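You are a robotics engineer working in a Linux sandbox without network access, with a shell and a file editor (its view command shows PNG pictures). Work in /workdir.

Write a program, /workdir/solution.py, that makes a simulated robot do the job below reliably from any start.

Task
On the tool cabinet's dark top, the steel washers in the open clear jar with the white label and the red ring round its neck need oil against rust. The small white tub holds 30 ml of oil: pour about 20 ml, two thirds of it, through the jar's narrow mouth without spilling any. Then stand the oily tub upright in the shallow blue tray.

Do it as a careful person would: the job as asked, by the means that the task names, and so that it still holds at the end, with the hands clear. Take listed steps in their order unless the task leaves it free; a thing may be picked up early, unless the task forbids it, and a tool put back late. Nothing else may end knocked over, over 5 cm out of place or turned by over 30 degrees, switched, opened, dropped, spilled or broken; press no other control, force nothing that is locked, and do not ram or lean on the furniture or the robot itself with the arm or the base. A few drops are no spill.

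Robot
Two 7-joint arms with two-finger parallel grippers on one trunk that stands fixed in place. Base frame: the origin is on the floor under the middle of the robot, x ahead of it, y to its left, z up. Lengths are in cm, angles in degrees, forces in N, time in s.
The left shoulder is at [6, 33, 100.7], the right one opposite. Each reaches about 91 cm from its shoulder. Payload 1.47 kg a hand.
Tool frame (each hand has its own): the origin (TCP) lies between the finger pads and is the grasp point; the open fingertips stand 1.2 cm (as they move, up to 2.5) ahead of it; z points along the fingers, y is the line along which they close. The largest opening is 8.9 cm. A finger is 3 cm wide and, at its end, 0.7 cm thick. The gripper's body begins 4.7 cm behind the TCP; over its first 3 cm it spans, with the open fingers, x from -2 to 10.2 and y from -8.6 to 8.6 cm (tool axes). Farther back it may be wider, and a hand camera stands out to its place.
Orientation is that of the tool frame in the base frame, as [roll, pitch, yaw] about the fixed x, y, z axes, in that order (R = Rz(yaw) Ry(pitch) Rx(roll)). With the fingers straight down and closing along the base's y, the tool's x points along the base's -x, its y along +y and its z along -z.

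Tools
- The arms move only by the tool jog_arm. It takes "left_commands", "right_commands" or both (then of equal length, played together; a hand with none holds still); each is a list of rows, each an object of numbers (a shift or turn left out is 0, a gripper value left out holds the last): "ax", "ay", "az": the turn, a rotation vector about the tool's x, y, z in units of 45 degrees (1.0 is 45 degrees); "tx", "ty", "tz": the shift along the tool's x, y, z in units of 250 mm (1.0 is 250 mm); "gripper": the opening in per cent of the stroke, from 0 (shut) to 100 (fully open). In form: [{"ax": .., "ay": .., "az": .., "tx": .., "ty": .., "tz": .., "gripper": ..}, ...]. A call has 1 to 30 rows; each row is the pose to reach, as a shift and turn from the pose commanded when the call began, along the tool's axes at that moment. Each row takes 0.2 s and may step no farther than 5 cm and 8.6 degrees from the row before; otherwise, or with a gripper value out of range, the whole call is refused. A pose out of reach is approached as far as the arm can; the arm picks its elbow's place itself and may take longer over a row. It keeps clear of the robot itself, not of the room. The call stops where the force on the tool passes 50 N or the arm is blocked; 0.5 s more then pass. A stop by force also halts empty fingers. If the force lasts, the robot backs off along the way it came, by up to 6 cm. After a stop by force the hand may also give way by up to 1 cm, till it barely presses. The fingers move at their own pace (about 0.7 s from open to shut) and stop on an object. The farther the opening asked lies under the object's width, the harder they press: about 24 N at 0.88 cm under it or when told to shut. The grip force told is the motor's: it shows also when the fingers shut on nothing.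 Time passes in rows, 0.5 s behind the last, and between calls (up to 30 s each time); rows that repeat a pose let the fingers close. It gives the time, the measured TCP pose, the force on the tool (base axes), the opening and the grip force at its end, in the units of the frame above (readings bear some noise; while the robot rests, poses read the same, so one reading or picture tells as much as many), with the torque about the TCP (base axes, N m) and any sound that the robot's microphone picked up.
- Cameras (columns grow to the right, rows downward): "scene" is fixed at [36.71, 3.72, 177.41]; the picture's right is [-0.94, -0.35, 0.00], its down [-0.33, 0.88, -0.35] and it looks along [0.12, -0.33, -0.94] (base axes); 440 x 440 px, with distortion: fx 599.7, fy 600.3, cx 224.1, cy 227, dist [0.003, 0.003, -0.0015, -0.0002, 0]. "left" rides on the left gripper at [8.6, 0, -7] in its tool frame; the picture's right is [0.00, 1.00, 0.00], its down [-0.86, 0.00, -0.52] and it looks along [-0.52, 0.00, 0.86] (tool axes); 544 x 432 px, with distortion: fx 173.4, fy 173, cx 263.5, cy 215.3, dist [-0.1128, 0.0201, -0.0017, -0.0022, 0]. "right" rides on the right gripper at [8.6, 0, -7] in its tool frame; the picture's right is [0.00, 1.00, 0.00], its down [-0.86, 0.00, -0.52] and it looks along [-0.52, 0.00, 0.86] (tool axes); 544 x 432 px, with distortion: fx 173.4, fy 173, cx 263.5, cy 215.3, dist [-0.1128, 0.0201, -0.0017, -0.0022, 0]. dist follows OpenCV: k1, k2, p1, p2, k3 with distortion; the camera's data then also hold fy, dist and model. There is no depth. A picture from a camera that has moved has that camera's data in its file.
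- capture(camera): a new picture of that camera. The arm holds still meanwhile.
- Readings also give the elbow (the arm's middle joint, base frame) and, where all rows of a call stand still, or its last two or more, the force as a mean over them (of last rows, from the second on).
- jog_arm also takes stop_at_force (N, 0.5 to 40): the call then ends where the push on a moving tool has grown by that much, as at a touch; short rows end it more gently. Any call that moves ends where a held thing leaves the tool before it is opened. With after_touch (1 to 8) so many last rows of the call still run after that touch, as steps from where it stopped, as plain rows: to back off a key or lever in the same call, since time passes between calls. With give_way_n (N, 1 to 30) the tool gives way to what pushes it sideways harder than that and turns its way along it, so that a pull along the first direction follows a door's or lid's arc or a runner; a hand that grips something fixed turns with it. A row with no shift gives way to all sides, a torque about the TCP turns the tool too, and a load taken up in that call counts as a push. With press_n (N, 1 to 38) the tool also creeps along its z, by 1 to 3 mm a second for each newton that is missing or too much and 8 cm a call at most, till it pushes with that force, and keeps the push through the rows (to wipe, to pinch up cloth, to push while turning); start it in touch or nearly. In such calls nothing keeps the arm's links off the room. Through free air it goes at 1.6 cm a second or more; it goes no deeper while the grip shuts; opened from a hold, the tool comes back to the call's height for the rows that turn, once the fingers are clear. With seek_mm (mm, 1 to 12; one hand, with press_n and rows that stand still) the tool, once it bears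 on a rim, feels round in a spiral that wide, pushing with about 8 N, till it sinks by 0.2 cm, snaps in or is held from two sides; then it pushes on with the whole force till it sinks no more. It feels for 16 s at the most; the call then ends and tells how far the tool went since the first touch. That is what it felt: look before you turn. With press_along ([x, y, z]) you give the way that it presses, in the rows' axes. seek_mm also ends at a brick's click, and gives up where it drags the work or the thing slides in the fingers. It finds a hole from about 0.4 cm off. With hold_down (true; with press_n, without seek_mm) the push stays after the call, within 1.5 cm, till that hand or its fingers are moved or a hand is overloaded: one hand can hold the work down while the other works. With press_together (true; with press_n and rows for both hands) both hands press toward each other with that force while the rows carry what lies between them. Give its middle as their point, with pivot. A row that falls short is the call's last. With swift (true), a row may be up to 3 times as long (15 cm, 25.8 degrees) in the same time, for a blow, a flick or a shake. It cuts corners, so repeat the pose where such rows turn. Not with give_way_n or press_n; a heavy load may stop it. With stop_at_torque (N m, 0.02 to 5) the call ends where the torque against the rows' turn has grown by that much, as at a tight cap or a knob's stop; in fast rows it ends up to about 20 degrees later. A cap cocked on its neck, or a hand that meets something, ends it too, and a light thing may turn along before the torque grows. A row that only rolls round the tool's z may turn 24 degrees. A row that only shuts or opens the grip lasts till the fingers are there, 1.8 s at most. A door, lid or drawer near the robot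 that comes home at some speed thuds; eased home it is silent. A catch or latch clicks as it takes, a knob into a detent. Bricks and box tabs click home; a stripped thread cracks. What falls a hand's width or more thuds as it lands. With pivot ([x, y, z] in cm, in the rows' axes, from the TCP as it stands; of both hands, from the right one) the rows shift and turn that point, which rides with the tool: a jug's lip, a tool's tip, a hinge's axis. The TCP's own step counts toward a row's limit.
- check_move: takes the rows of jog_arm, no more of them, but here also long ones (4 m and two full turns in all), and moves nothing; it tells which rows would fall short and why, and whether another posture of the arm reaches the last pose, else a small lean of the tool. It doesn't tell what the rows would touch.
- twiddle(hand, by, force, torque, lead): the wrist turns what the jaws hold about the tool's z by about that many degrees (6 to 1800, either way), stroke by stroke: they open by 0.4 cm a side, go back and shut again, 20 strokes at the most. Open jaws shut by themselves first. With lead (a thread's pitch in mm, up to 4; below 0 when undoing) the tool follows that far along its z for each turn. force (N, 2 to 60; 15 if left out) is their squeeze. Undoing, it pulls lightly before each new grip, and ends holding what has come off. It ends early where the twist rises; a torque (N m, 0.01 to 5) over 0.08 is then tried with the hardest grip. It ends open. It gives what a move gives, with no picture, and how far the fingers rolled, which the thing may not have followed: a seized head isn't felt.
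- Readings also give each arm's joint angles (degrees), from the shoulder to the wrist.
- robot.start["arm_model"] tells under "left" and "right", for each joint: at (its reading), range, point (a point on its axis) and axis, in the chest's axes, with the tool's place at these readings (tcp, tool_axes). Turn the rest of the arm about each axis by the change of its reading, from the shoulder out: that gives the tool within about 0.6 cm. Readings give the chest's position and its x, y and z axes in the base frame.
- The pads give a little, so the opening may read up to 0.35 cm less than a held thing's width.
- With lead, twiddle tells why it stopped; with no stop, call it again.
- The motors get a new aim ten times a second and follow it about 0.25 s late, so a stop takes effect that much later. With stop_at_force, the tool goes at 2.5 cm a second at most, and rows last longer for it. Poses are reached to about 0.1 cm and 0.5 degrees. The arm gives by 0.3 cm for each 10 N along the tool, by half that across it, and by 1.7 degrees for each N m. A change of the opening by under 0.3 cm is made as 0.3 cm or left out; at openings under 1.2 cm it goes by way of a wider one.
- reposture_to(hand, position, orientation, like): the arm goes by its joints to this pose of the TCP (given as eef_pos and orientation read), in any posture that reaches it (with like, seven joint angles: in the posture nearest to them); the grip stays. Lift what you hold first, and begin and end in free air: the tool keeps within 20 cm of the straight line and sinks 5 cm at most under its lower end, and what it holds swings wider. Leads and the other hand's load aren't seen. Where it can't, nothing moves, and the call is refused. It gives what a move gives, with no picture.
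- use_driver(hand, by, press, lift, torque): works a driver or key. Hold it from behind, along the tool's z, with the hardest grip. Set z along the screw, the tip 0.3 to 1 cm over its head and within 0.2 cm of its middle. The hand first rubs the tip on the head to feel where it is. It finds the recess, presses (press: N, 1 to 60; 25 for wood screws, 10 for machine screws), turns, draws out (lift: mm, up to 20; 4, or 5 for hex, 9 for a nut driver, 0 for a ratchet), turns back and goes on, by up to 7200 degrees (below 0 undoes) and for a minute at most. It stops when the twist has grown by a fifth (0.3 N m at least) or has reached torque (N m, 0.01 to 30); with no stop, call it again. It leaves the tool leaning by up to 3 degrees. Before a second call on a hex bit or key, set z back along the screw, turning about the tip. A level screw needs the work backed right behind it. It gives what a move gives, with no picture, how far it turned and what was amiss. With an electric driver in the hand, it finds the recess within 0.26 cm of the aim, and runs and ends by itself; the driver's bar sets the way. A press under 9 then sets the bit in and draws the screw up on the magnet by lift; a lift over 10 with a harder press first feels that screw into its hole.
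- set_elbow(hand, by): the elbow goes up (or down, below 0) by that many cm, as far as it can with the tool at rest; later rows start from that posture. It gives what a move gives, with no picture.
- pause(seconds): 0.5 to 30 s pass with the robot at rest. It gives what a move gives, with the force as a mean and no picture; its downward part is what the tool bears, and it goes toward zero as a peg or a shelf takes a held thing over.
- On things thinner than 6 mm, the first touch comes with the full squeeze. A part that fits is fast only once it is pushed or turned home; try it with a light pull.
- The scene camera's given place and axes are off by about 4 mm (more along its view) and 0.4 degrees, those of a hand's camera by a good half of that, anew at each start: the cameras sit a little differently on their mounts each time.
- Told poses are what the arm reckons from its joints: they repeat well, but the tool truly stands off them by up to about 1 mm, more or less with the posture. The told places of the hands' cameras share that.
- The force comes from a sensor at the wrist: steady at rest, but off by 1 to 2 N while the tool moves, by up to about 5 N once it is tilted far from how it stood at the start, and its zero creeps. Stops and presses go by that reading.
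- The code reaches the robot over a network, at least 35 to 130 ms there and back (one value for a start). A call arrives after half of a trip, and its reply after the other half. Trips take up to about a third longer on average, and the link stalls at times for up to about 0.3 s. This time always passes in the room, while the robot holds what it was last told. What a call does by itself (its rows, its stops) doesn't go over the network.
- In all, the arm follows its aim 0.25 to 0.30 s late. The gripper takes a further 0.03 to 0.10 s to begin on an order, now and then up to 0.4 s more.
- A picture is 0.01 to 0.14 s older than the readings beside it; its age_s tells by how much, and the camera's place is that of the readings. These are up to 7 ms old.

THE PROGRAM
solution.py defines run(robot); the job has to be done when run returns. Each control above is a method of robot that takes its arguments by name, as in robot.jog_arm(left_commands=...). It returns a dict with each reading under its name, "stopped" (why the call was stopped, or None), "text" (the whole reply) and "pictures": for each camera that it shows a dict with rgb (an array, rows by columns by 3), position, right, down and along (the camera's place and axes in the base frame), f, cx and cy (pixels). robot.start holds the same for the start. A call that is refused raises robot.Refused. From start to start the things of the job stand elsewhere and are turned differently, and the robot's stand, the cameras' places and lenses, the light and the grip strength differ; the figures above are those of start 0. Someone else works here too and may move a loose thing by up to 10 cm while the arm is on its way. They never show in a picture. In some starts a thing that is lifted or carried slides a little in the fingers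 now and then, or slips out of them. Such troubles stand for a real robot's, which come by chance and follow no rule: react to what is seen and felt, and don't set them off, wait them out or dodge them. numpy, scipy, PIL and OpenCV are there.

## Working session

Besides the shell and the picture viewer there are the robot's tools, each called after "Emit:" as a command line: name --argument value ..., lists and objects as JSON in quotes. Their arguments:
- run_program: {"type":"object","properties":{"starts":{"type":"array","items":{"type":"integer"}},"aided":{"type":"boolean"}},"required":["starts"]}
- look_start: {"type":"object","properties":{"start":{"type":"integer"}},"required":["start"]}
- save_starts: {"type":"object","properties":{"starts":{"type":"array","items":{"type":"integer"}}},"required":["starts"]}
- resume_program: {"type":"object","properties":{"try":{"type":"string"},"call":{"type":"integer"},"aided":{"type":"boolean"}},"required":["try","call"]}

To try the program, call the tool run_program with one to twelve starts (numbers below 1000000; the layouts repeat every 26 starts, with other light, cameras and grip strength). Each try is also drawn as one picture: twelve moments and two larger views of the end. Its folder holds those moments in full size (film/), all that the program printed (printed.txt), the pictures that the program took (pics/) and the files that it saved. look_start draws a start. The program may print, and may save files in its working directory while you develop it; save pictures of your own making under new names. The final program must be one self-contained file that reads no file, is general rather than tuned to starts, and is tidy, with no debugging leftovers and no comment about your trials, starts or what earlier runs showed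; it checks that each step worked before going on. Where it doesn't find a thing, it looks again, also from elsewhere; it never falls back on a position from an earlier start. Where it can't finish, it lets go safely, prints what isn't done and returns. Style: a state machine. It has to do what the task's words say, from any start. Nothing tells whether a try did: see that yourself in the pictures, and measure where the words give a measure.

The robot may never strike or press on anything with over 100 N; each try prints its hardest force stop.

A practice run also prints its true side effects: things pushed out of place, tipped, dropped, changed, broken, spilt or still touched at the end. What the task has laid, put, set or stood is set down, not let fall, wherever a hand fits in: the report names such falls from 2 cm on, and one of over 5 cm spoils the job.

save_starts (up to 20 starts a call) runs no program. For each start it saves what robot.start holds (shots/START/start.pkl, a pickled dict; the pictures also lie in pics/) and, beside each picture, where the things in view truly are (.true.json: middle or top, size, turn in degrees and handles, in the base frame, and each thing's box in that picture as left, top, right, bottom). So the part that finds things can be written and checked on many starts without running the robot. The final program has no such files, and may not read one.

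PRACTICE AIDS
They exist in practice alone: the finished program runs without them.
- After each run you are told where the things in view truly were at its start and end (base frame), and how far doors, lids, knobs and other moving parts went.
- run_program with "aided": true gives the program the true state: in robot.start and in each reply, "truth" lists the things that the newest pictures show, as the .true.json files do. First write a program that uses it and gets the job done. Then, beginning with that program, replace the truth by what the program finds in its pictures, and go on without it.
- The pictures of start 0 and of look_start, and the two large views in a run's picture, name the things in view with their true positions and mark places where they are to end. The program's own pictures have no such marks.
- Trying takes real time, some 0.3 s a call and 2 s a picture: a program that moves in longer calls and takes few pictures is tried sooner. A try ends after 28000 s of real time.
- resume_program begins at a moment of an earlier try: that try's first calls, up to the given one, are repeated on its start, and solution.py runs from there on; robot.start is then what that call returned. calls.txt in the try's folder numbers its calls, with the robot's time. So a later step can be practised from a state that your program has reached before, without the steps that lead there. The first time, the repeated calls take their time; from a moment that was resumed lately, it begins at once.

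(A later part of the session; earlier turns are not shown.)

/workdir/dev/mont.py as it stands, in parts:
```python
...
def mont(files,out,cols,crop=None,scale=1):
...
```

Emit:
run_program --starts '[170,171,172,173,174,175,176,177,178,179,180,181]'

```text
start 170: the program ran to its end; ended at 112 s after 72 calls; force stops 0; side effects: none; picture: runs/072_start170/film.png
truly, at the start (base frame, cm): tub middle [59.5, -37.5, 87.2], turned 27.0 degrees; washer jar middle [54.1, -5.8, 89.6], turned -88.0 degrees; parts tray middle [72.0, -7.1, 85.9], turned -78.0 degrees; washer middle [53.1, -5.3, 85.5], turned -88.0 degrees; washer middle [55.1, -5.2, 85.5], turned -88.0 degrees; jar lid middle [61.0, 2.0, 85.7], turned -90.0 degrees; supply amps knob middle [73.8, 8.9, 91.0], turned to -45.0 degrees (shut -45.0, open 45.0)
truly, at the end (base frame, cm): tub middle [71.8, -6.9, 87.6], turned 65.0 degrees; washer jar middle [54.1, -5.8, 89.6], turned -88.0 degrees; parts tray middle [72.0, -7.1, 85.9], turned -78.0 degrees; bench power supply plug middle [92.5, -7.0, 103.0], turned -90.0 degrees; spray bottle trigger middle [75.8, -27.4, 107.5], turned to -0.0 degrees (shut 0.0, open 20.0); supply amps knob middle [73.8, 8.9, 91.0], turned to -45.0 degrees (shut -45.0, open 45.0); jar lid middle [61.0, 2.0, 85.7], turned -90.0 degrees; bench power supply cord middle [89.8, -4.0, 89.4]; bench power supply middle [81.9, 12.0, 92.3], turned -90.0 degrees; sponge middle [84.0, -18.8, 86.6]; supply volts knob middle [73.8, 15.1, 91.0], turned to -45.0 degrees (shut -45.0, open 45.0); spray bottle middle [77.0, -30.9, 98.5], turned -70.0 degrees; supply power switch middle [74.7, 16.8, 87.5], turned to -14.0 degrees (shut -14.0, open 14.0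); top tool cabinet drawer middle [58.8, -10.0, 75.3], slid to 0.0 (shut 0.0, open 37.5); second tool cabinet drawer middle [58.8, -10.0, 64.4], slid to 0.0 (shut 0.0, open 37.5)
truly, parts that move: supply amps knob turns from -45 (shut) to 45 (open) degrees: -45 at the start, -45 to -45 on the way, -45 at the end; spray bottle trigger turns from 0 (shut) to 20 (open) degrees: -0 at the start, -0 to -0 on the way, -0 at the end; top tool cabinet drawer slides from 0 (shut) to 375 (open) mm: 0 at the start, 0 to 0 on the way, 0 at the end; supply volts knob turns from -45 (shut) to 45 (open) degrees: -45 at the start, -45 to -45 on the way, -45 at the end; supply power switch turns from -14 (shut) to 14 (open) degrees: -14 at the start, -14 to -14 on the way, -14 at the end; second tool cabinet drawer slides from 0 (shut) to 375 (open) mm: 0 at the start, 0 to 0 on the way, 0 at the end; third tool cabinet drawer slides from 0 (shut) to 375 (open) mm: 0 at the start, 0 to 0 on the way, 0 at the end
The fingers are empty. If the tub fell, oil may be spilt.
Done: about 18 ml of 29 ml are poured into the jar.
Done: the tub stands in the tray.

start 171: the program ran to its end; ended at 94 s after 55 calls; force stops 0; side effects: none; picture: runs/072_start171/film.png
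truly, at the start (base frame, cm): tub middle [55.8, -21.9, 87.2], turned 1.0 degrees; washer jar middle [59.6, 11.1, 89.6], turned 119.0 degrees; parts tray middle [78.1, -5.6, 85.9], turned -115.0 degrees; washer middle [59.0, 12.1, 85.5], turned 120.0 degrees; washer middle [59.0, 10.1, 85.5], turned 120.0 degrees
truly, at the end (base frame, cm): tub middle [77.5, -7.1, 87.6], turned 61.0 degrees; washer jar middle [59.6, 11.1, 89.6], turned 119.0 degrees; parts tray middle [78.1, -5.6, 85.9], turned -115.0 degrees; bench power supply plug middle [97.5, -7.0, 103.0], turned -90.0 degrees; supply amps knob middle [78.8, 8.9, 91.0], turned to -45.0 degrees (shut -45.0, open 45.0); bench power supply cord middle [94.8, -4.0, 89.4]; jar lid middle [66.0, 2.0, 85.7], turned -90.0 degrees; bench power supply middle [86.9, 12.0, 92.3], turned -90.0 degrees; supply volts knob middle [78.8, 15.1, 91.0], turned to -45.0 degrees (shut -45.0, open 45.0); sponge middle [92.6, -22.0, 86.6]; supply power switch middle [79.7, 16.8, 87.5], turned to -14.0 degrees (shut -14.0, open 14.0); spray bottle middle [85.5, -34.0, 98.5], turned -70.0 degrees; top tool cabinet drawer middle [63.8, -10.0, 75.3], slid to 0.0 (shut 0.0, open 37.5); second tool cabinet drawer middle [63.8, -10.0, 64.4], slid to 0.0 (shut 0.0, open 37.5)
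truly, parts that move: spray bottle trigger turns from 0 (shut) to 20 (open) degrees: -0 at the start, -0 to -0 on the way, -0 at the end; top tool cabinet drawer slides from 0 (shut) to 375 (open) mm: 0 at the start, 0 to 0 on the way, 0 at the end; supply amps knob turns from -45 (shut) to 45 (open) degrees: -45 at the start, -45 to -45 on the way, -45 at the end; supply volts knob turns from -45 (shut) to 45 (open) degrees: -45 at the start, -45 to -45 on the way, -45 at the end; supply power switch turns from -14 (shut) to 14 (open) degrees: -14 at the start, -14 to -14 on the way, -14 at the end; second tool cabinet drawer slides from 0 (shut) to 375 (open) mm: 0 at the start, 0 to 0 on the way, 0 at the end; third tool cabinet drawer slides from 0 (shut) to 375 (open) mm: 0 at the start, 0 to 0 on the way, 0 at the end; alcohol pot lid turns from 0 (shut) to 120 (open) degrees: -0 at the start, -0 to -0 on the way, -0 at the end
Done: about 20 ml of 30 ml are poured into the jar.
Done: the tub stands in the tray.

start 172: the program ran to its end; ended at 93 s after 55 calls; force stops 0; side effects: none; picture: runs/072_start172/film.png
truly, at the start (base frame, cm): tub middle [50.6, -21.4, 87.2], turned -81.0 degrees; washer jar middle [50.1, 9.6, 89.6], turned -35.0 degrees; parts tray middle [64.1, -16.0, 85.9], turned -90.0 degrees; washer middle [49.1, 9.1, 85.5], turned -35.0 degrees; washer middle [50.2, 10.7, 85.5], turned -35.0 degrees; washer middle [51.0, 8.9, 85.5], turned -35.0 degrees; spray bottle trigger middle [68.9, -30.5, 107.5], turned to -0.0 degrees (shut 0.0, open 20.0); jar lid middle [61.0, 2.0, 85.7], turned -90.0 degrees; supply amps knob middle [73.8, 8.9, 91.0], turned to -45.0 degrees (shut -45.0, open 45.0); supply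 volts knob middle [73.8, 15.1, 91.0], turned to -45.0 degrees (shut -45.0, open 45.0)
truly, at the end (base frame, cm): tub middle [64.3, -15.8, 87.6], turned -35.0 degrees; washer jar middle [50.1, 9.6, 89.6], turned -35.0 degrees; parts tray middle [64.1, -16.0, 85.9], turned -90.0 degrees; spray bottle trigger middle [68.9, -30.5, 107.5], turned to -0.0 degrees (shut 0.0, open 20.0); spray bottle middle [70.1, -34.0, 98.5], turned -70.0 degrees; sponge middle [77.1, -22.0, 86.6]; jar lid middle [61.0, 2.0, 85.7], turned -90.0 degrees; bench power supply plug middle [92.5, -7.0, 103.0], turned -90.0 degrees; supply amps knob middle [73.8, 8.9, 91.0], turned to -45.0 degrees (shut -45.0, open 45.0); top tool cabinet drawer middle [58.8, -10.0, 75.3], slid to 0.0 (shut 0.0, open 37.5); bench power supply cord middle [89.8, -4.0, 89.4]; supply volts knob middle [73.8, 15.1, 91.0], turned to -45.0 degrees (shut -45.0, open 45.0); bench power supply middle [81.9, 12.0, 92.3], turned -90.0 degrees; supply power switch middle [74.7, 16.8, 87.5], turned to -14.0 degrees (shut -14.0, open 14.0); second tool cabinet drawer middle [58.8, -10.0, 64.4], slid to 0.0 (shut 0.0, open 37.5)
truly, parts that move: spray bottle trigger turns from 0 (shut) to 20 (open) degrees: -0 at the start, -0 to -0 on the way, -0 at the end; supply amps knob turns from -45 (shut) to 45 (open) degrees: -45 at the start, -45 to -45 on the way, -45 at the end; supply volts knob turns from -45 (shut) to 45 (open) degrees: -45 at the start, -45 to -45 on the way, -45 at the end; top tool cabinet drawer slides from 0 (shut) to 375 (open) mm: 0 at the start, 0 to 0 on the way, 0 at the end; supply power switch turns from -14 (shut) to 14 (open) degrees: -14 at the start, -14 to -14 on the way, -14 at the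 end; second tool cabinet drawer slides from 0 (shut) to 375 (open) mm: 0 at the start, 0 to 0 on the way, 0 at the end; third tool cabinet drawer slides from 0 (shut) to 375 (open) mm: 0 at the start, 0 to 0 on the way, 0 at the end
Done: about 21 ml of 30 ml are poured into the jar.
Done: the tub stands in the tray.

start 173: the program ran to its end; ended at 100 s after 55 calls; force stops 0; side effects: none; picture: runs/072_start173/film.png
truly, at the start (base frame, cm): tub middle [57.9, -43.1, 87.2], turned 132.0 degrees; washer jar middle [52.6, -5.7, 89.6], turned -13.0 degrees; parts tray middle [77.3, -11.3, 85.9], turned -78.0 degrees; spray bottle trigger middle [72.2, -35.5, 107.5], turned to -0.0 degrees (shut 0.0, open 20.0); washer middle [52.3, -4.6, 85.5], turned -13.0 degrees; washer middle [51.8, -6.5, 85.5], turned -13.0 degrees; washer middle [53.7, -6.0, 85.5], turned -13.0 degrees; jar lid middle [61.0, -3.0, 85.7], turned -90.0 degrees; spray bottle middle [73.4, -39.0, 98.5], turned -70.0 degrees; supply amps knob middle [73.8, 3.9, 91.0], turned to -45.0 degrees (shut -45.0, open 45.0); supply volts knob middle [73.8, 10.1, 91.0], turned to -45.0 degrees (shut -45.0, open 45.0)
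truly, at the end (base frame, cm): tub middle [77.2, -11.3, 87.6], turned -166.0 degrees; washer jar middle [52.6, -5.7, 89.6], turned -13.0 degrees; parts tray middle [77.3, -11.3, 85.9], turned -78.0 degrees; bench power supply plug middle [92.5, -12.0, 103.0], turned -90.0 degrees; bench power supply cord middle [89.8, -9.0, 89.4]; supply amps knob middle [73.8, 3.9, 91.0], turned to -45.0 degrees (shut -45.0, open 45.0); bench power supply middle [81.9, 7.0, 92.3], turned -90.0 degrees; spray bottle trigger middle [72.2, -35.5, 107.5], turned to -0.0 degrees (shut 0.0, open 20.0); sponge middle [80.4, -27.0, 86.6]; supply volts knob middle [73.8, 10.1, 91.0], turned to -45.0 degrees (shut -45.0, open 45.0); jar lid middle [61.0, -3.0, 85.7], turned -90.0 degrees; supply power switch middle [74.7, 11.8, 87.5], turned to -14.0 degrees (shut -14.0, open 14.0); spray bottle middle [73.4, -39.0, 98.5], turned -70.0 degrees; top tool cabinet drawer middle [58.8, -15.0, 75.3], slid to 0.0 (shut 0.0, open 37.5)
truly, parts that move: spray bottle trigger turns from 0 (shut) to 20 (open) degrees: -0 at the start, -0 to -0 on the way, -0 at the end; supply amps knob turns from -45 (shut) to 45 (open) degrees: -45 at the start, -45 to -45 on the way, -45 at the end; supply volts knob turns from -45 (shut) to 45 (open) degrees: -45 at the start, -45 to -45 on the way, -45 at the end; top tool cabinet drawer slides from 0 (shut) to 375 (open) mm: 0 at the start, 0 to 0 on the way, 0 at the end; supply power switch turns from -14 (shut) to 14 (open) degrees: -14 at the start, -14 to -14 on the way, -14 at the end; second tool cabinet drawer slides from 0 (shut) to 375 (open) mm: 0 at the start, 0 to 0 on the way, 0 at the end; third tool cabinet drawer slides from 0 (shut) to 375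 (open) mm: 0 at the start, 0 to 0 on the way, 0 at the end
Done: about 20 ml of 29 ml are poured into the jar.
Done: the tub stands in the tray.

start 174: the program ran to its end; ended at 91 s after 54 calls; force stops 0; side effects: none; picture: runs/072_start174/film.png
truly, at the start (base frame, cm): tub middle [63.7, -23.0, 87.2], turned -77.0 degrees; washer jar middle [61.8, -9.3, 89.6], turned 168.0 degrees; parts tray middle [86.4, -8.2, 85.9], turned -16.0 degrees; washer middle [60.7, -9.1, 85.5], turned 168.0 degrees
truly, at the end (base frame, cm): tub middle [86.3, -8.4, 87.6], turned -52.0 degrees; washer jar middle [61.8, -9.3, 89.6], turned 168.0 degrees; parts tray middle [86.4, -8.2, 85.9], turned -16.0 degrees; bench power supply plug middle [102.5, -7.0, 103.0], turned -90.0 degrees; bench power supply cord middle [99.8, -4.0, 89.4]; supply amps knob middle [83.8, 8.9, 91.0], turned to -45.0 degrees (shut -45.0, open 45.0); bench power supply middle [91.9, 12.0, 92.3], turned -90.0 degrees; sponge middle [94.0, -24.9, 86.6]; jar lid middle [71.0, 2.0, 85.7], turned -90.0 degrees; supply volts knob middle [83.8, 15.1, 91.0], turned to -45.0 degrees (shut -45.0, open 45.0); spray bottle middle [87.0, -36.7, 98.5], turned -70.0 degrees; supply power switch middle [84.7, 16.8, 87.5], turned to -14.0 degrees (shut -14.0, open 14.0); top tool cabinet drawer middle [68.8, -10.0, 75.3], slid to 0.0 (shut 0.0, open 37.5)
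truly, parts that move: spray bottle trigger turns from 0 (shut) to 20 (open) degrees: -0 at the start, -0 to -0 on the way, -0 at the end; top tool cabinet drawer slides from 0 (shut) to 375 (open) mm: 0 at the start, 0 to 0 on the way, 0 at the end; supply amps knob turns from -45 (shut) to 45 (open) degrees: -45 at the start, -45 to -45 on the way, -45 at the end; supply volts knob turns from -45 (shut) to 45 (open) degrees: -45 at the start, -45 to -45 on the way, -45 at the end; second tool cabinet drawer slides from 0 (shut) to 375 (open) mm: 0 at the start, 0 to 0 on the way, 0 at the end; third tool cabinet drawer slides from 0 (shut) to 375 (open) mm: 0 at the start, 0 to 0 on the way, 0 at the end; supply power switch turns from -14 (shut) to 14 (open) degrees: -14 at the start, -14 to -14 on the way, -14 at the end
Done: about 21 ml of 29 ml are poured into the jar.
Done: the tub stands in the tray.

start 175: the program ran to its end; ended at 96 s after 55 calls; force stops 0; side effects: none; picture: runs/072_start175/film.png
truly, at the start (base frame, cm): tub middle [59.9, -29.5, 87.2], turned -151.0 degrees; washer jar middle [58.1, -5.6, 89.6], turned 81.0 degrees; parts tray middle [71.7, -11.7, 85.9], turned -90.0 degrees; spray bottle trigger middle [73.9, -30.5, 107.5], turned to -0.0 degrees (shut 0.0, open 20.0)
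truly, at the end (base frame, cm): tub middle [71.8, -11.7, 87.6], turned -111.0 degrees; washer jar middle [58.1, -5.6, 89.6], turned 81.0 degrees; parts tray middle [71.7, -11.7, 85.9], turned -91.0 degrees; spray bottle trigger middle [73.9, -30.5, 107.5], turned to -0.0 degrees (shut 0.0, open 20.0); sponge middle [82.1, -22.0, 86.6]; jar lid middle [66.0, 2.0, 85.7], turned -90.0 degrees; bench power supply plug middle [97.5, -7.0, 103.0], turned -90.0 degrees; spray bottle middle [75.1, -34.0, 98.5], turned -70.0 degrees; supply amps knob middle [78.8, 8.9, 91.0], turned to -45.0 degrees (shut -45.0, open 45.0); bench power supply cord middle [94.8, -4.0, 89.4]; bench power supply middle [86.9, 12.0, 92.3], turned -90.0 degrees; supply volts knob middle [78.8, 15.1, 91.0], turned to -45.0 degrees (shut -45.0, open 45.0); top tool cabinet drawer middle [63.8, -10.0, 75.3], slid to 0.0 (shut 0.0, open 37.5); supply power switch middle [79.7, 16.8, 87.5], turned to -14.0 degrees (shut -14.0, open 14.0); second tool cabinet drawer middle [63.8, -10.0, 64.4], slid to 0.0 (shut 0.0, open 37.5)
truly, parts that move: spray bottle trigger turns from 0 (shut) to 20 (open) degrees: -0 at the start, -0 to -0 on the way, -0 at the end; top tool cabinet drawer slides from 0 (shut) to 375 (open) mm: 0 at the start, 0 to 0 on the way, 0 at the end; supply amps knob turns from -45 (shut) to 45 (open) degrees: -45 at the start, -45 to -45 on the way, -45 at the end; supply volts knob turns from -45 (shut) to 45 (open) degrees: -45 at the start, -45 to -45 on the way, -45 at the end; supply power switch turns from -14 (shut) to 14 (open) degrees: -14 at the start, -14 to -14 on the way, -14 at the end; second tool cabinet drawer slides from 0 (shut) to 375 (open) mm: 0 at the start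, 0 to 0 on the way, 0 at the end; third tool cabinet drawer slides from 0 (shut) to 375 (open) mm: 0 at the start, 0 to 0 on the way, 0 at the end
Done: about 20 ml of 28 ml are poured into the jar.
Done: the tub stands in the tray.

start 176: the program ran to its end; ended at 97 s after 54 calls; force stops 0; side effects: none; picture: runs/072_start176/film.png
truly, at the start (base frame, cm): tub middle [61.1, -39.7, 87.2], turned -47.0 degrees; washer jar middle [57.1, -19.8, 89.6], turned -112.0 degrees; parts tray middle [69.1, -21.0, 85.9], turned -90.0 degrees; spray bottle trigger middle [73.9, -35.5, 107.5], turned to -0.0 degrees (shut 0.0, open 20.0); spray bottle middle [75.1, -39.0, 98.5], turned -70.0 degrees; washer middle [56.7, -20.9, 85.5], turned -112.0 degrees; washer middle [56.4, -18.9, 85.5], turned -112.0 degrees; washer middle [58.2, -19.6, 85.5], turned -112.0 degrees; jar lid middle [66.0, -3.0, 85.7], turned -90.0 degrees
truly, at the end (base frame, cm): tub middle [69.6, -23.1, 87.6], turned 23.0 degrees; washer jar middle [57.1, -19.8, 89.6], turned -112.0 degrees; parts tray middle [69.1, -21.0, 85.9], turned -90.0 degrees; spray bottle trigger middle [73.9, -35.5, 107.5], turned to -0.0 degrees (shut 0.0, open 20.0); spray bottle middle [75.1, -39.0, 98.5], turned -70.0 degrees; sponge middle [82.1, -27.0, 86.6]; jar lid middle [66.0, -3.0, 85.7], turned -90.0 degrees; bench power supply plug middle [97.5, -12.0, 103.0], turned -90.0 degrees; supply amps knob middle [78.8, 3.9, 91.0], turned to -45.0 degrees (shut -45.0, open 45.0); top tool cabinet drawer middle [63.8, -15.0, 75.3], slid to 0.0 (shut 0.0, open 37.5); bench power supply cord middle [94.8, -9.0, 89.4]; bench power supply middle [86.9, 7.0, 92.3], turned -90.0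 degrees; supply volts knob middle [78.8, 10.1, 91.0], turned to -45.0 degrees (shut -45.0, open 45.0); supply power switch middle [79.7, 11.8, 87.5], turned to -14.0 degrees (shut -14.0, open 14.0); second tool cabinet drawer middle [63.8, -15.0, 64.4], slid to 0.0 (shut 0.0, open 37.5)
truly, parts that move: spray bottle trigger turns from 0 (shut) to 20 (open) degrees: -0 at the start, -0 to -0 on the way, -0 at the end; top tool cabinet drawer slides from 0 (shut) to 375 (open) mm: 0 at the start, 0 to 0 on the way, 0 at the end; supply amps knob turns from -45 (shut) to 45 (open) degrees: -45 at the start, -45 to -45 on the way, -45 at the end; supply volts knob turns from -45 (shut) to 45 (open) degrees: -45 at the start, -45 to -45 on the way, -45 at the end; supply power switch turns from -14 (shut) to 14 (open) degrees: -14 at the start, -14 to -14 on the way, -14 at the end; second tool cabinet drawer slides from 0 (shut) to 375 (open) mm: 0 at the start, 0 to 0 on the way, 0 at the end; third tool cabinet drawer slides from 0 (shut) to 375 (open) mm: 0 at the start, 0 to 0 on the way, 0 at the end
Done: about 20 ml of 28 ml are poured into the jar.
Done: the tub stands in the tray.

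start 177: the program ran to its end; ended at 92 s after 55 calls; force stops 0; side effects: none; picture: runs/072_start177/film.png
truly, at the start (base frame, cm): tub middle [56.5, -13.1, 87.2], turned -88.0 degrees; washer jar middle [57.0, 2.1, 89.6], turned -162.0 degrees; parts tray middle [63.4, -31.0, 85.9], turned 167.0 degrees; washer middle [55.9, 1.7, 85.5], turned -162.0 degrees; washer middle [57.2, 3.2, 85.5], turned -162.0 degrees; washer middle [57.9, 1.3, 85.5], turned -162.0 degrees; jar lid middle [66.0, -3.0, 85.7], turned -90.0 degrees
truly, at the end (base frame, cm): tub middle [63.2, -30.1, 87.6], turned -110.0 degrees; washer jar middle [57.0, 2.1, 89.6], turned -162.0 degrees; parts tray middle [63.4, -31.0, 85.9], turned 167.0 degrees; spray bottle trigger middle [85.3, -35.5, 107.5], turned to -0.0 degrees (shut 0.0, open 20.0); spray bottle middle [86.5, -39.0, 98.5], turned -70.0 degrees; jar lid middle [66.0, -3.0, 85.7], turned -90.0 degrees; top tool cabinet drawer middle [63.8, -15.0, 75.3], slid to 0.0 (shut 0.0, open 37.5); sponge middle [93.7, -27.0, 86.7]; bench power supply plug middle [97.5, -12.0, 103.0], turned -90.0 degrees; supply amps knob middle [78.8, 3.9, 91.0], turned to -45.0 degrees (shut -45.0, open 45.0); bench power supply cord middle [94.8, -9.0, 89.4]; second tool cabinet drawer middle [63.8, -15.0, 64.4], slid to 0.0 (shut 0.0, open 37.5)
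truly, parts that move: spray bottle trigger turns from 0 (shut) to 20 (open) degrees: -0 at the start, -0 to -0 on the way, -0 at the end; top tool cabinet drawer slides from 0 (shut) to 375 (open) mm: 0 at the start, 0 to 0 on the way, 0 at the end; supply amps knob turns from -45 (shut) to 45 (open) degrees: -45 at the start, -45 to -45 on the way, -45 at the end; supply volts knob turns from -45 (shut) to 45 (open) degrees: -45 at the start, -45 to -45 on the way, -45 at the end; supply power switch turns from -14 (shut) to 14 (open) degrees: -14 at the start, -14 to -14 on the way, -14 at the end; second tool cabinet drawer slides from 0 (shut) to 375 (open) mm: 0 at the start, 0 to 0 on the way, 0 at the end; third tool cabinet drawer slides from 0 (shut) to 375 (open) mm: 0 at the start, 0 to 0 on the way, 0 at the end; alcohol pot lid turns from 0 (shut) to 120 (open) degrees: -0 at the start, -0 to -0 on the way, -0 at the end
Done: about 20 ml of 29 ml are poured into the jar.
Done: the tub stands in the tray.

start 178: the program ran to its end; ended at 110 s after 63 calls; force stops 0; side effects: none; picture: runs/072_start178/film.png
truly, at the start (base frame, cm): tub middle [59.1, -36.5, 87.2], turned -149.0 degrees; washer jar middle [51.3, 11.6, 89.6], turned 56.0 degrees; parts tray middle [62.2, -10.1, 85.9], turned -171.0 degrees; jar lid middle [61.0, 2.0, 85.7], turned -90.0 degrees; spray bottle trigger middle [68.6, -30.5, 107.5], turned to -0.0 degrees (shut 0.0, open 20.0)
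truly, at the end (base frame, cm): tub middle [62.9, -10.3, 87.6], turned -94.0 degrees; washer jar middle [51.3, 11.6, 89.6], turned 56.0 degrees; parts tray middle [62.2, -10.1, 85.9], turned -171.0 degrees; spray bottle trigger middle [68.6, -30.5, 107.5], turned to -0.0 degrees (shut 0.0, open 20.0); jar lid middle [61.0, 2.0, 85.7], turned -90.0 degrees; supply amps knob middle [73.8, 8.9, 91.0], turned to -45.0 degrees (shut -45.0, open 45.0); sponge middle [76.8, -22.0, 86.6]; spray bottle middle [69.8, -34.0, 98.5], turned -70.0 degrees; bench power supply plug middle [92.5, -7.0, 103.0], turned -90.0 degrees; supply volts knob middle [73.8, 15.1, 91.0], turned to -45.0 degrees (shut -45.0, open 45.0); top tool cabinet drawer middle [58.8, -10.0, 75.3], slid to 0.0 (shut 0.0, open 37.5); bench power supply cord middle [89.8, -4.0, 89.4]; bench power supply middle [81.9, 12.0, 92.3], turned -90.0 degrees; supply power switch middle [74.7, 16.8, 87.5], turned to -14.0 degrees (shut -14.0, open 14.0); second tool cabinet drawer middle [58.8, -10.0, 64.4], slid to 0.0 (shut 0.0, open 37.5)
truly, parts that move: spray bottle trigger turns from 0 (shut) to 20 (open) degrees: -0 at the start, -0 to -0 on the way, -0 at the end; top tool cabinet drawer slides from 0 (shut) to 375 (open) mm: 0 at the start, 0 to 0 on the way, 0 at the end; supply amps knob turns from -45 (shut) to 45 (open) degrees: -45 at the start, -45 to -45 on the way, -45 at the end; supply volts knob turns from -45 (shut) to 45 (open) degrees: -45 at the start, -45 to -45 on the way, -45 at the end; supply power switch turns from -14 (shut) to 14 (open) degrees: -14 at the start, -14 to -14 on the way, -14 at the end; second tool cabinet drawer slides from 0 (shut) to 375 (open) mm: 0 at the start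, 0 to 0 on the way, 0 at the end; third tool cabinet drawer slides from 0 (shut) to 375 (open) mm: 0 at the start, 0 to 0 on the way, 0 at the end; alcohol pot lid turns from 0 (shut) to 120 (open) degrees: -0 at the start, -0 to -0 on the way, -0 at the end
Done: about 20 ml of 31 ml are poured into the jar.
Done: the tub stands in the tray.

start 179: the program ran to its end; ended at 90 s after 54 calls; force stops 0; side effects: none; picture: runs/072_start179/film.png
truly, at the start (base frame, cm): tub middle [59.5, -33.4, 87.2], turned 128.0 degrees; washer jar middle [61.2, -20.8, 89.6], turned 81.0 degrees; parts tray middle [73.2, -13.7, 85.9], turned 85.0 degrees
truly, at the end (base frame, cm): tub middle [73.4, -13.4, 87.6], turned 85.0 degrees; washer jar middle [61.2, -20.8, 89.6], turned 81.0 degrees; parts tray middle [73.2, -13.7, 85.9], turned 85.0 degrees; spray bottle trigger middle [77.0, -30.5, 107.5], turned to -0.0 degrees (shut 0.0, open 20.0); bench power supply plug middle [97.5, -7.0, 103.0], turned -90.0 degrees; spray bottle middle [78.2, -34.0, 98.5], turned -70.0 degrees; sponge middle [85.2, -22.0, 86.6]; jar lid middle [66.0, 2.0, 85.7], turned -90.0 degrees; supply amps knob middle [78.8, 8.9, 91.0], turned to -45.0 degrees (shut -45.0, open 45.0); bench power supply cord middle [94.8, -4.0, 89.4]; bench power supply middle [86.9, 12.0, 92.3], turned -90.0 degrees; supply volts knob middle [78.8, 15.1, 91.0], turned to -45.0 degrees (shut -45.0, open 45.0); top tool cabinet drawer middle [63.8, -10.0, 75.3], slid to 0.0 (shut 0.0, open 37.5); supply power switch middle [79.7, 16.8, 87.5], turned to -14.0 degrees (shut -14.0, open 14.0); second tool cabinet drawer middle [63.8, -10.0, 64.4], slid to 0.0 (shut 0.0, open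 37.5)
truly, parts that move: spray bottle trigger turns from 0 (shut) to 20 (open) degrees: -0 at the start, -0 to -0 on the way, -0 at the end; top tool cabinet drawer slides from 0 (shut) to 375 (open) mm: 0 at the start, 0 to 0 on the way, 0 at the end; supply amps knob turns from -45 (shut) to 45 (open) degrees: -45 at the start, -45 to -45 on the way, -45 at the end; supply volts knob turns from -45 (shut) to 45 (open) degrees: -45 at the start, -45 to -45 on the way, -45 at the end; supply power switch turns from -14 (shut) to 14 (open) degrees: -14 at the start, -14 to -14 on the way, -14 at the end; second tool cabinet drawer slides from 0 (shut) to 375 (open) mm: 0 at the start, 0 to 0 on the way, 0 at the end; third tool cabinet drawer slides from 0 (shut) to 375 (open) mm: 0 at the start, 0 to 0 on the way, 0 at the end
Done: about 21 ml of 30 ml are poured into the jar.
Done: the tub stands in the tray.

start 180: the program ran to its end; ended at 91 s after 54 calls; force stops 0; side effects: none; picture: runs/072_start180/film.png
truly, at the start (base frame, cm): tub middle [62.4, -25.0, 87.2], turned 4.0 degrees; washer jar middle [63.4, -11.5, 89.6], turned 87.0 degrees; parts tray middle [73.8, -16.0, 85.9], turned -90.0 degrees; washer middle [62.4, -12.0, 85.5], turned 88.0 degrees; washer middle [63.5, -10.4, 85.5], turned 88.0 degrees
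truly, at the end (base frame, cm): tub middle [74.2, -16.0, 87.6], turned 99.0 degrees; washer jar middle [63.4, -11.5, 89.6], turned 87.0 degrees; parts tray middle [73.8, -16.0, 85.9], turned -90.0 degrees; spray bottle middle [79.8, -34.0, 98.5], turned -70.0 degrees; sponge middle [86.8, -22.0, 86.6]; jar lid middle [71.0, 2.0, 85.7], turned -90.0 degrees; bench power supply plug middle [102.5, -7.0, 103.0], turned -90.0 degrees; supply amps knob middle [83.8, 8.9, 91.0], turned to -45.0 degrees (shut -45.0, open 45.0); top tool cabinet drawer middle [68.8, -10.0, 75.3], slid to 0.0 (shut 0.0, open 37.5); bench power supply cord middle [99.8, -4.0, 89.4]; supply volts knob middle [83.8, 15.1, 91.0], turned to -45.0 degrees (shut -45.0, open 45.0); bench power supply middle [91.9, 12.0, 92.3], turned -90.0 degrees; supply power switch middle [84.7, 16.8, 87.5], turned to -14.0 degrees (shut -14.0, open 14.0); second tool cabinet drawer middle [68.8, -10.0, 64.4], slid to 0.0 (shut 0.0, open 37.5)
truly, parts that move: spray bottle trigger turns from 0 (shut) to 20 (open) degrees: -0 at the start, -0 to -0 on the way, -0 at the end; top tool cabinet drawer slides from 0 (shut) to 375 (open) mm: 0 at the start, 0 to 0 on the way, 0 at the end; supply amps knob turns from -45 (shut) to 45 (open) degrees: -45 at the start, -45 to -45 on the way, -45 at the end; supply volts knob turns from -45 (shut) to 45 (open) degrees: -45 at the start, -45 to -45 on the way, -45 at the end; second tool cabinet drawer slides from 0 (shut) to 375 (open) mm: 0 at the start, 0 to 0 on the way, 0 at the end; third tool cabinet drawer slides from 0 (shut) to 375 (open) mm: 0 at the start, 0 to 0 on the way, 0 at the end; supply power switch turns from -14 (shut) to 14 (open) degrees: -14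 at the start, -14 to -14 on the way, -14 at the end
Done: about 19 ml of 30 ml are poured into the jar.
Done: the tub stands in the tray.

start 181: the program ran to its end; ended at 94 s after 54 calls; force stops 0; side effects: none; picture: runs/072_start181/film.png
truly, at the start (base frame, cm): tub middle [65.0, -29.2, 87.2], turned -12.0 degrees; washer jar middle [57.7, 4.8, 89.6], turned -25.0 degrees; parts tray middle [72.1, -14.2, 85.9], turned -84.0 degrees
truly, at the end (base frame, cm): tub middle [72.2, -14.1, 87.6], turned 57.0 degrees; washer jar middle [57.7, 4.8, 89.6], turned -25.0 degrees; parts tray middle [72.1, -14.2, 85.9], turned -84.0 degrees; spray bottle trigger middle [77.4, -30.5, 107.5], turned to -0.0 degrees (shut 0.0, open 20.0); spray bottle middle [78.6, -34.0, 98.5], turned -70.0 degrees; sponge middle [85.6, -22.0, 86.6]; bench power supply plug middle [97.5, -7.0, 103.0], turned -90.0 degrees; jar lid middle [66.0, 2.0, 85.7], turned -90.0 degrees; supply amps knob middle [78.8, 8.9, 91.0], turned to -45.0 degrees (shut -45.0, open 45.0); bench power supply cord middle [94.8, -4.0, 89.4]; top tool cabinet drawer middle [63.8, -10.0, 75.3], slid to 0.0 (shut 0.0, open 37.5); bench power supply middle [86.9, 12.0, 92.3], turned -90.0 degrees; supply volts knob middle [78.8, 15.1, 91.0], turned to -45.0 degrees (shut -45.0, open 45.0); supply power switch middle [79.7, 16.8, 87.5], turned to -14.0 degrees (shut -14.0, open 14.0); second tool cabinet drawer middle [63.8, -10.0, 64.4], slid to 0.0 (shut 0.0, open 37.5)
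truly, parts that move: spray bottle trigger turns from 0 (shut) to 20 (open) degrees: -0 at the start, -0 to -0 on the way, -0 at the end; top tool cabinet drawer slides from 0 (shut) to 375 (open) mm: 0 at the start, 0 to 0 on the way, 0 at the end; supply amps knob turns from -45 (shut) to 45 (open) degrees: -45 at the start, -45 to -45 on the way, -45 at the end; supply volts knob turns from -45 (shut) to 45 (open) degrees: -45 at the start, -45 to -45 on the way, -45 at the end; supply power switch turns from -14 (shut) to 14 (open) degrees: -14 at the start, -14 to -14 on the way, -14 at the end; second tool cabinet drawer slides from 0 (shut) to 375 (open) mm: 0 at the start, 0 to 0 on the way, 0 at the end; third tool cabinet drawer slides from 0 (shut) to 375 (open) mm: 0 at the start, 0 to 0 on the way, 0 at the end
Done: about 20 ml of 30 ml are poured into the jar.
Done: the tub stands in the tray.
```

View /workdir/runs/072_start170/film.png

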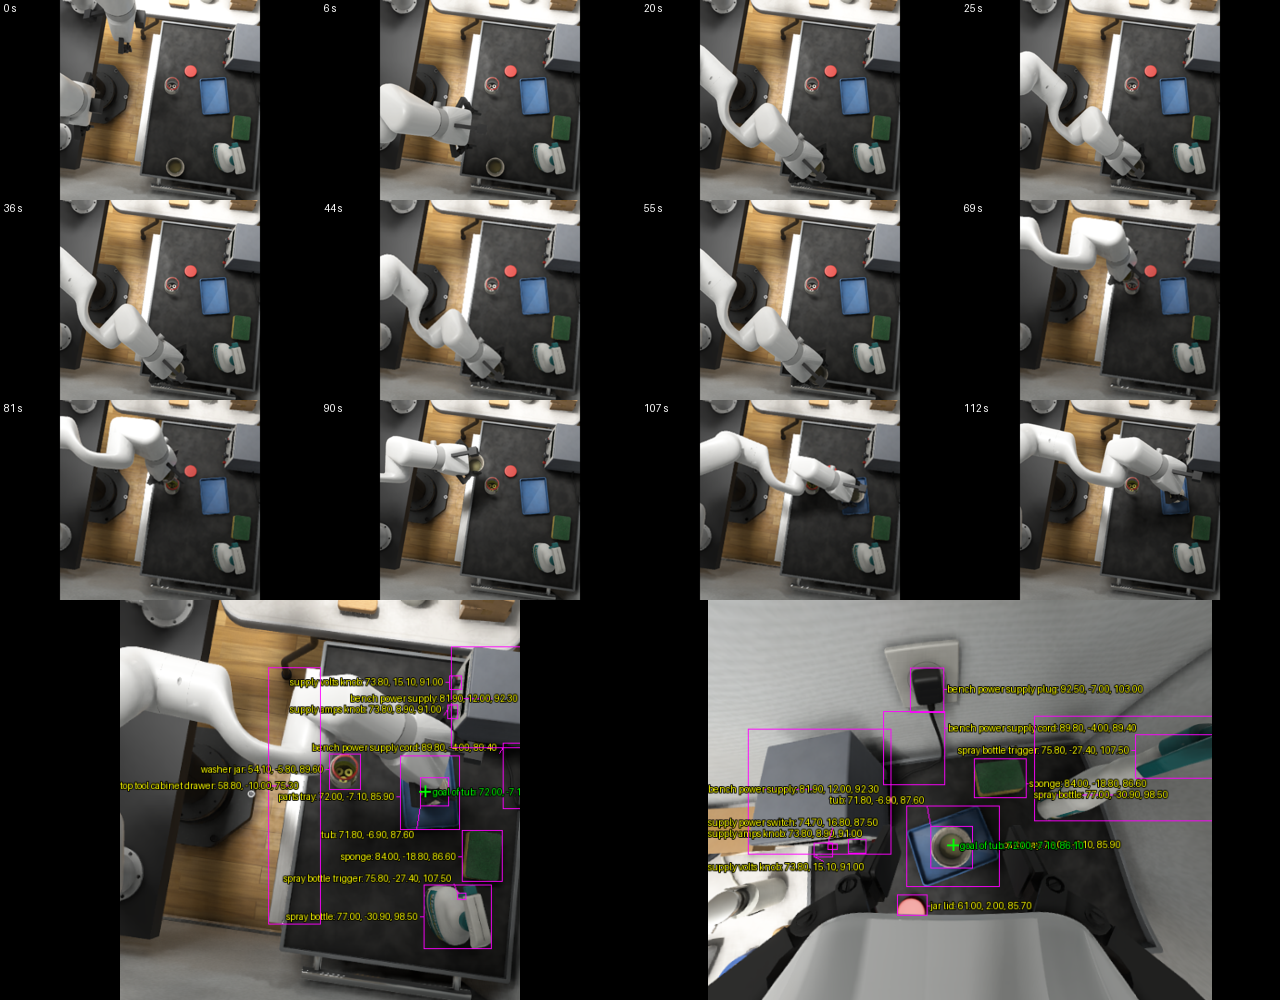

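```bash
cd /workdir; cat runs/072_start170/calls.txt | tr '\n' ';'; echo; cat runs/072_start178/calls.txt | tr '\n' ';'; echo; ls runs/072_start170/pics | grep png | tr '\n' ' '; echo; ls runs/072_start178/pics | grep png | tr '\n' ' '; cat /tmp/jars.py; cat dev/mont.py
```

```text
1 2.8 s jog_arm;2 6.4 s reposture_to;3 6.4 s capture;4 7.9 s jog_arm;5 8.0 s capture;6 10.2 s jog_arm;7 10.2 s capture;8 13.2 s jog_arm;9 13.2 s capture;10 15.5 s jog_arm;11 16.5 s reposture_to;12 17.6 s jog_arm;13 19.9 s jog_arm;14 19.9 s capture;15 20.2 s capture;16 25.0 s jog_arm;17 25.0 s capture;18 25.3 s capture;19 28.0 s jog_arm;20 28.1 s capture;21 29.4 s jog_arm;22 31.0 s jog_arm;23 32.6 s pause;24 32.6 s capture;25 33.7 s jog_arm;26 35.9 s jog_arm;27 35.9 s capture;28 36.2 s capture;29 37.9 s jog_arm;30 38.9 s jog_arm;31 39.0 s capture;32 39.3 s capture;33 44.0 s jog_arm;34 44.1 s capture;35 44.4 s capture;36 47.0 s jog_arm;37 47.1 s capture;38 48.8 s jog_arm;39 51.9 s jog_arm;40 53.5 s pause;41 53.5 s capture;42 54.7 s jog_arm;43 54.8 s capture;44 55.0 s capture;45 60.6 s jog_arm;46 62.2 s pause;47 62.2 s capture;48 68.7 s jog_arm;49 70.8 s pause;50 70.8 s capture;51 74.8 s jog_arm;52 78.3 s pause;53 81.3 s jog_arm;54 82.4 s jog_arm;55 84.5 s pause;56 84.5 s capture;57 90.0 s jog_arm;58 90.0 s capture;59 90.3 s capture;60 94.3 s jog_arm;61 95.3 s jog_arm;62 95.3 s capture;63 100.2 s jog_arm;64 100.2 s capture;65 101.5 s jog_arm;66 103.1 s jog_arm;67 106.1 s jog_arm;68 107.1 s jog_arm;69 110.2 s jog_arm;70 110.3 s capture;71 110.6 s capture;72 112.2 s jog_arm;
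1 2.2 s jog_arm;2 5.8 s reposture_to;3 5.8 s capture;4 7.5 s jog_arm;5 7.5 s capture;6 9.7 s jog_arm;7 9.8 s capture;8 13.0 s jog_arm;9 13.0 s capture;10 15.3 s jog_arm;11 16.2 s reposture_to;12 17.3 s jog_arm;13 19.5 s jog_arm;14 19.6 s capture;15 19.9 s capture;16 24.7 s jog_arm;17 24.8 s capture;18 25.1 s capture;19 27.8 s jog_arm;20 27.9 s capture;21 29.2 s jog_arm;22 32.5 s jog_arm;23 34.0 s pause;24 34.1 s capture;25 34.4 s capture;26 34.6 s capture;27 42.1 s jog_arm;28 43.7 s pause;29 43.8 s capture;30 49.9 s jog_arm;31 51.9 s pause;32 52.0 s capture;33 56.0 s jog_arm;34 59.6 s pause;35 62.6 s jog_arm;36 63.6 s jog_arm;37 65.7 s pause;38 65.8 s capture;39 67.1 s jog_arm;40 69.1 s pause;41 69.2 s capture;42 73.6 s jog_arm;43 77.1 s pause;44 80.4 s jog_arm;45 81.4 s jog_arm;46 83.5 s pause;47 83.5 s capture;48 88.6 s jog_arm;49 88.7 s capture;50 88.9 s capture;51 92.0 s jog_arm;52 93.1 s jog_arm;53 93.2 s capture;54 98.0 s jog_arm;55 98.1 s capture;56 99.4 s jog_arm;57 101.0 s jog_arm;58 103.7 s jog_arm;59 104.7 s jog_arm;60 108.0 s jog_arm;61 108.0 s capture;62 108.4 s capture;63 110.0 s jog_arm;
000_left.png 000_right.png 000_scene.png 004_scene.png 006_right.png 008_right.png 011_right.png 017_scene.png 018_right.png 021_scene.png 022_right.png 024_right.png 029_right.png 032_scene.png 033_right.png 036_scene.png 037_right.png 040_scene.png 041_right.png 043_right.png 048_right.png 050_scene.png 051_right.png 055_right.png 059_right.png 067_right.png 070_scene.png 071_right.png 075_right.png 077_right.png 085_scene.png 086_right.png 
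000_left.png 000_right.png 000_scene.png 004_scene.png 006_right.png 008_right.png 011_right.png 017_scene.png 018_right.png 021_scene.png 022_right.png 024_right.png 029_right.png 030_scene.png 031_right.png 035_right.png 039_right.png 047_right.png 051_right.png 059_right.png 062_scene.png 063_right.png 066_right.png 069_right.png 076_scene.png 077_right.png import sys, glob, json, numpy as np
sys.path.insert(0,'/workdir/dev')
from mont import mont
from PIL import Image, ImageDraw
ims=[]
for pat in sys.argv[1:]:
  for d in sorted(glob.glob('/workdir/runs/'+pat+'_*')):
    fs=sorted(glob.glob(d+'/pics/*right.png'))
    nums=[int(f.split('/')[-1][:3]) for f in fs]
    k=[i for i in range(1,len(fs)) if nums[i]-nums[i-1]>=8 and i<len(fs)-1]
    f=fs[k[-1]] if k else fs[-5]
    im=Image.open(f).convert('RGB').crop((222,148,306,232)).resize((224,224),Image.BICUBIC); ImageDraw.Draw(im).text((3,3),d.split('/')[-1]+' '+f.split('/')[-1][:3],fill='yellow'); ims.append(np.asarray(im))
mont(ims,'/tmp/a.png',6)
import sys
from PIL import Image
def mont(files,out,cols,crop=None,scale=1):
    ims=[Image.open(f).convert('RGB') if isinstance(f,str) else Image.fromarray(f) for f in files]
    if crop: ims=[i.crop(crop) for i in ims]
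    if scale!=1: ims=[i.resize((int(i.width*scale),int(i.height*scale)),Image.BICUBIC) for i in ims]
    w=max(i.width for i in ims);h=max(i.height for i in ims)
    o=Image.new('RGB',(w*cols,h*((len(ims)+cols-1)//cols)))
    for k,i in enumerate(ims): o.paste(i,(w*(k%cols),h*(k//cols)))
    o.save(out)
```

```bash
cd /workdir; python - <<'E'
import sys; sys.path.insert(0,'dev')
from mont import mont
a=['runs/072_start170/pics/%03d_right.png'%i for i in (24,29,33,48,67,75)]
b=['runs/072_start178/pics/%03d_right.png'%i for i in (29,39,47,51,59,77)]
mont(a+b,'/tmp/b.png',6,crop=(164,130,364,350),scale=1.3)
E
python /tmp/jars.py 072
```

```text
(no output)
```

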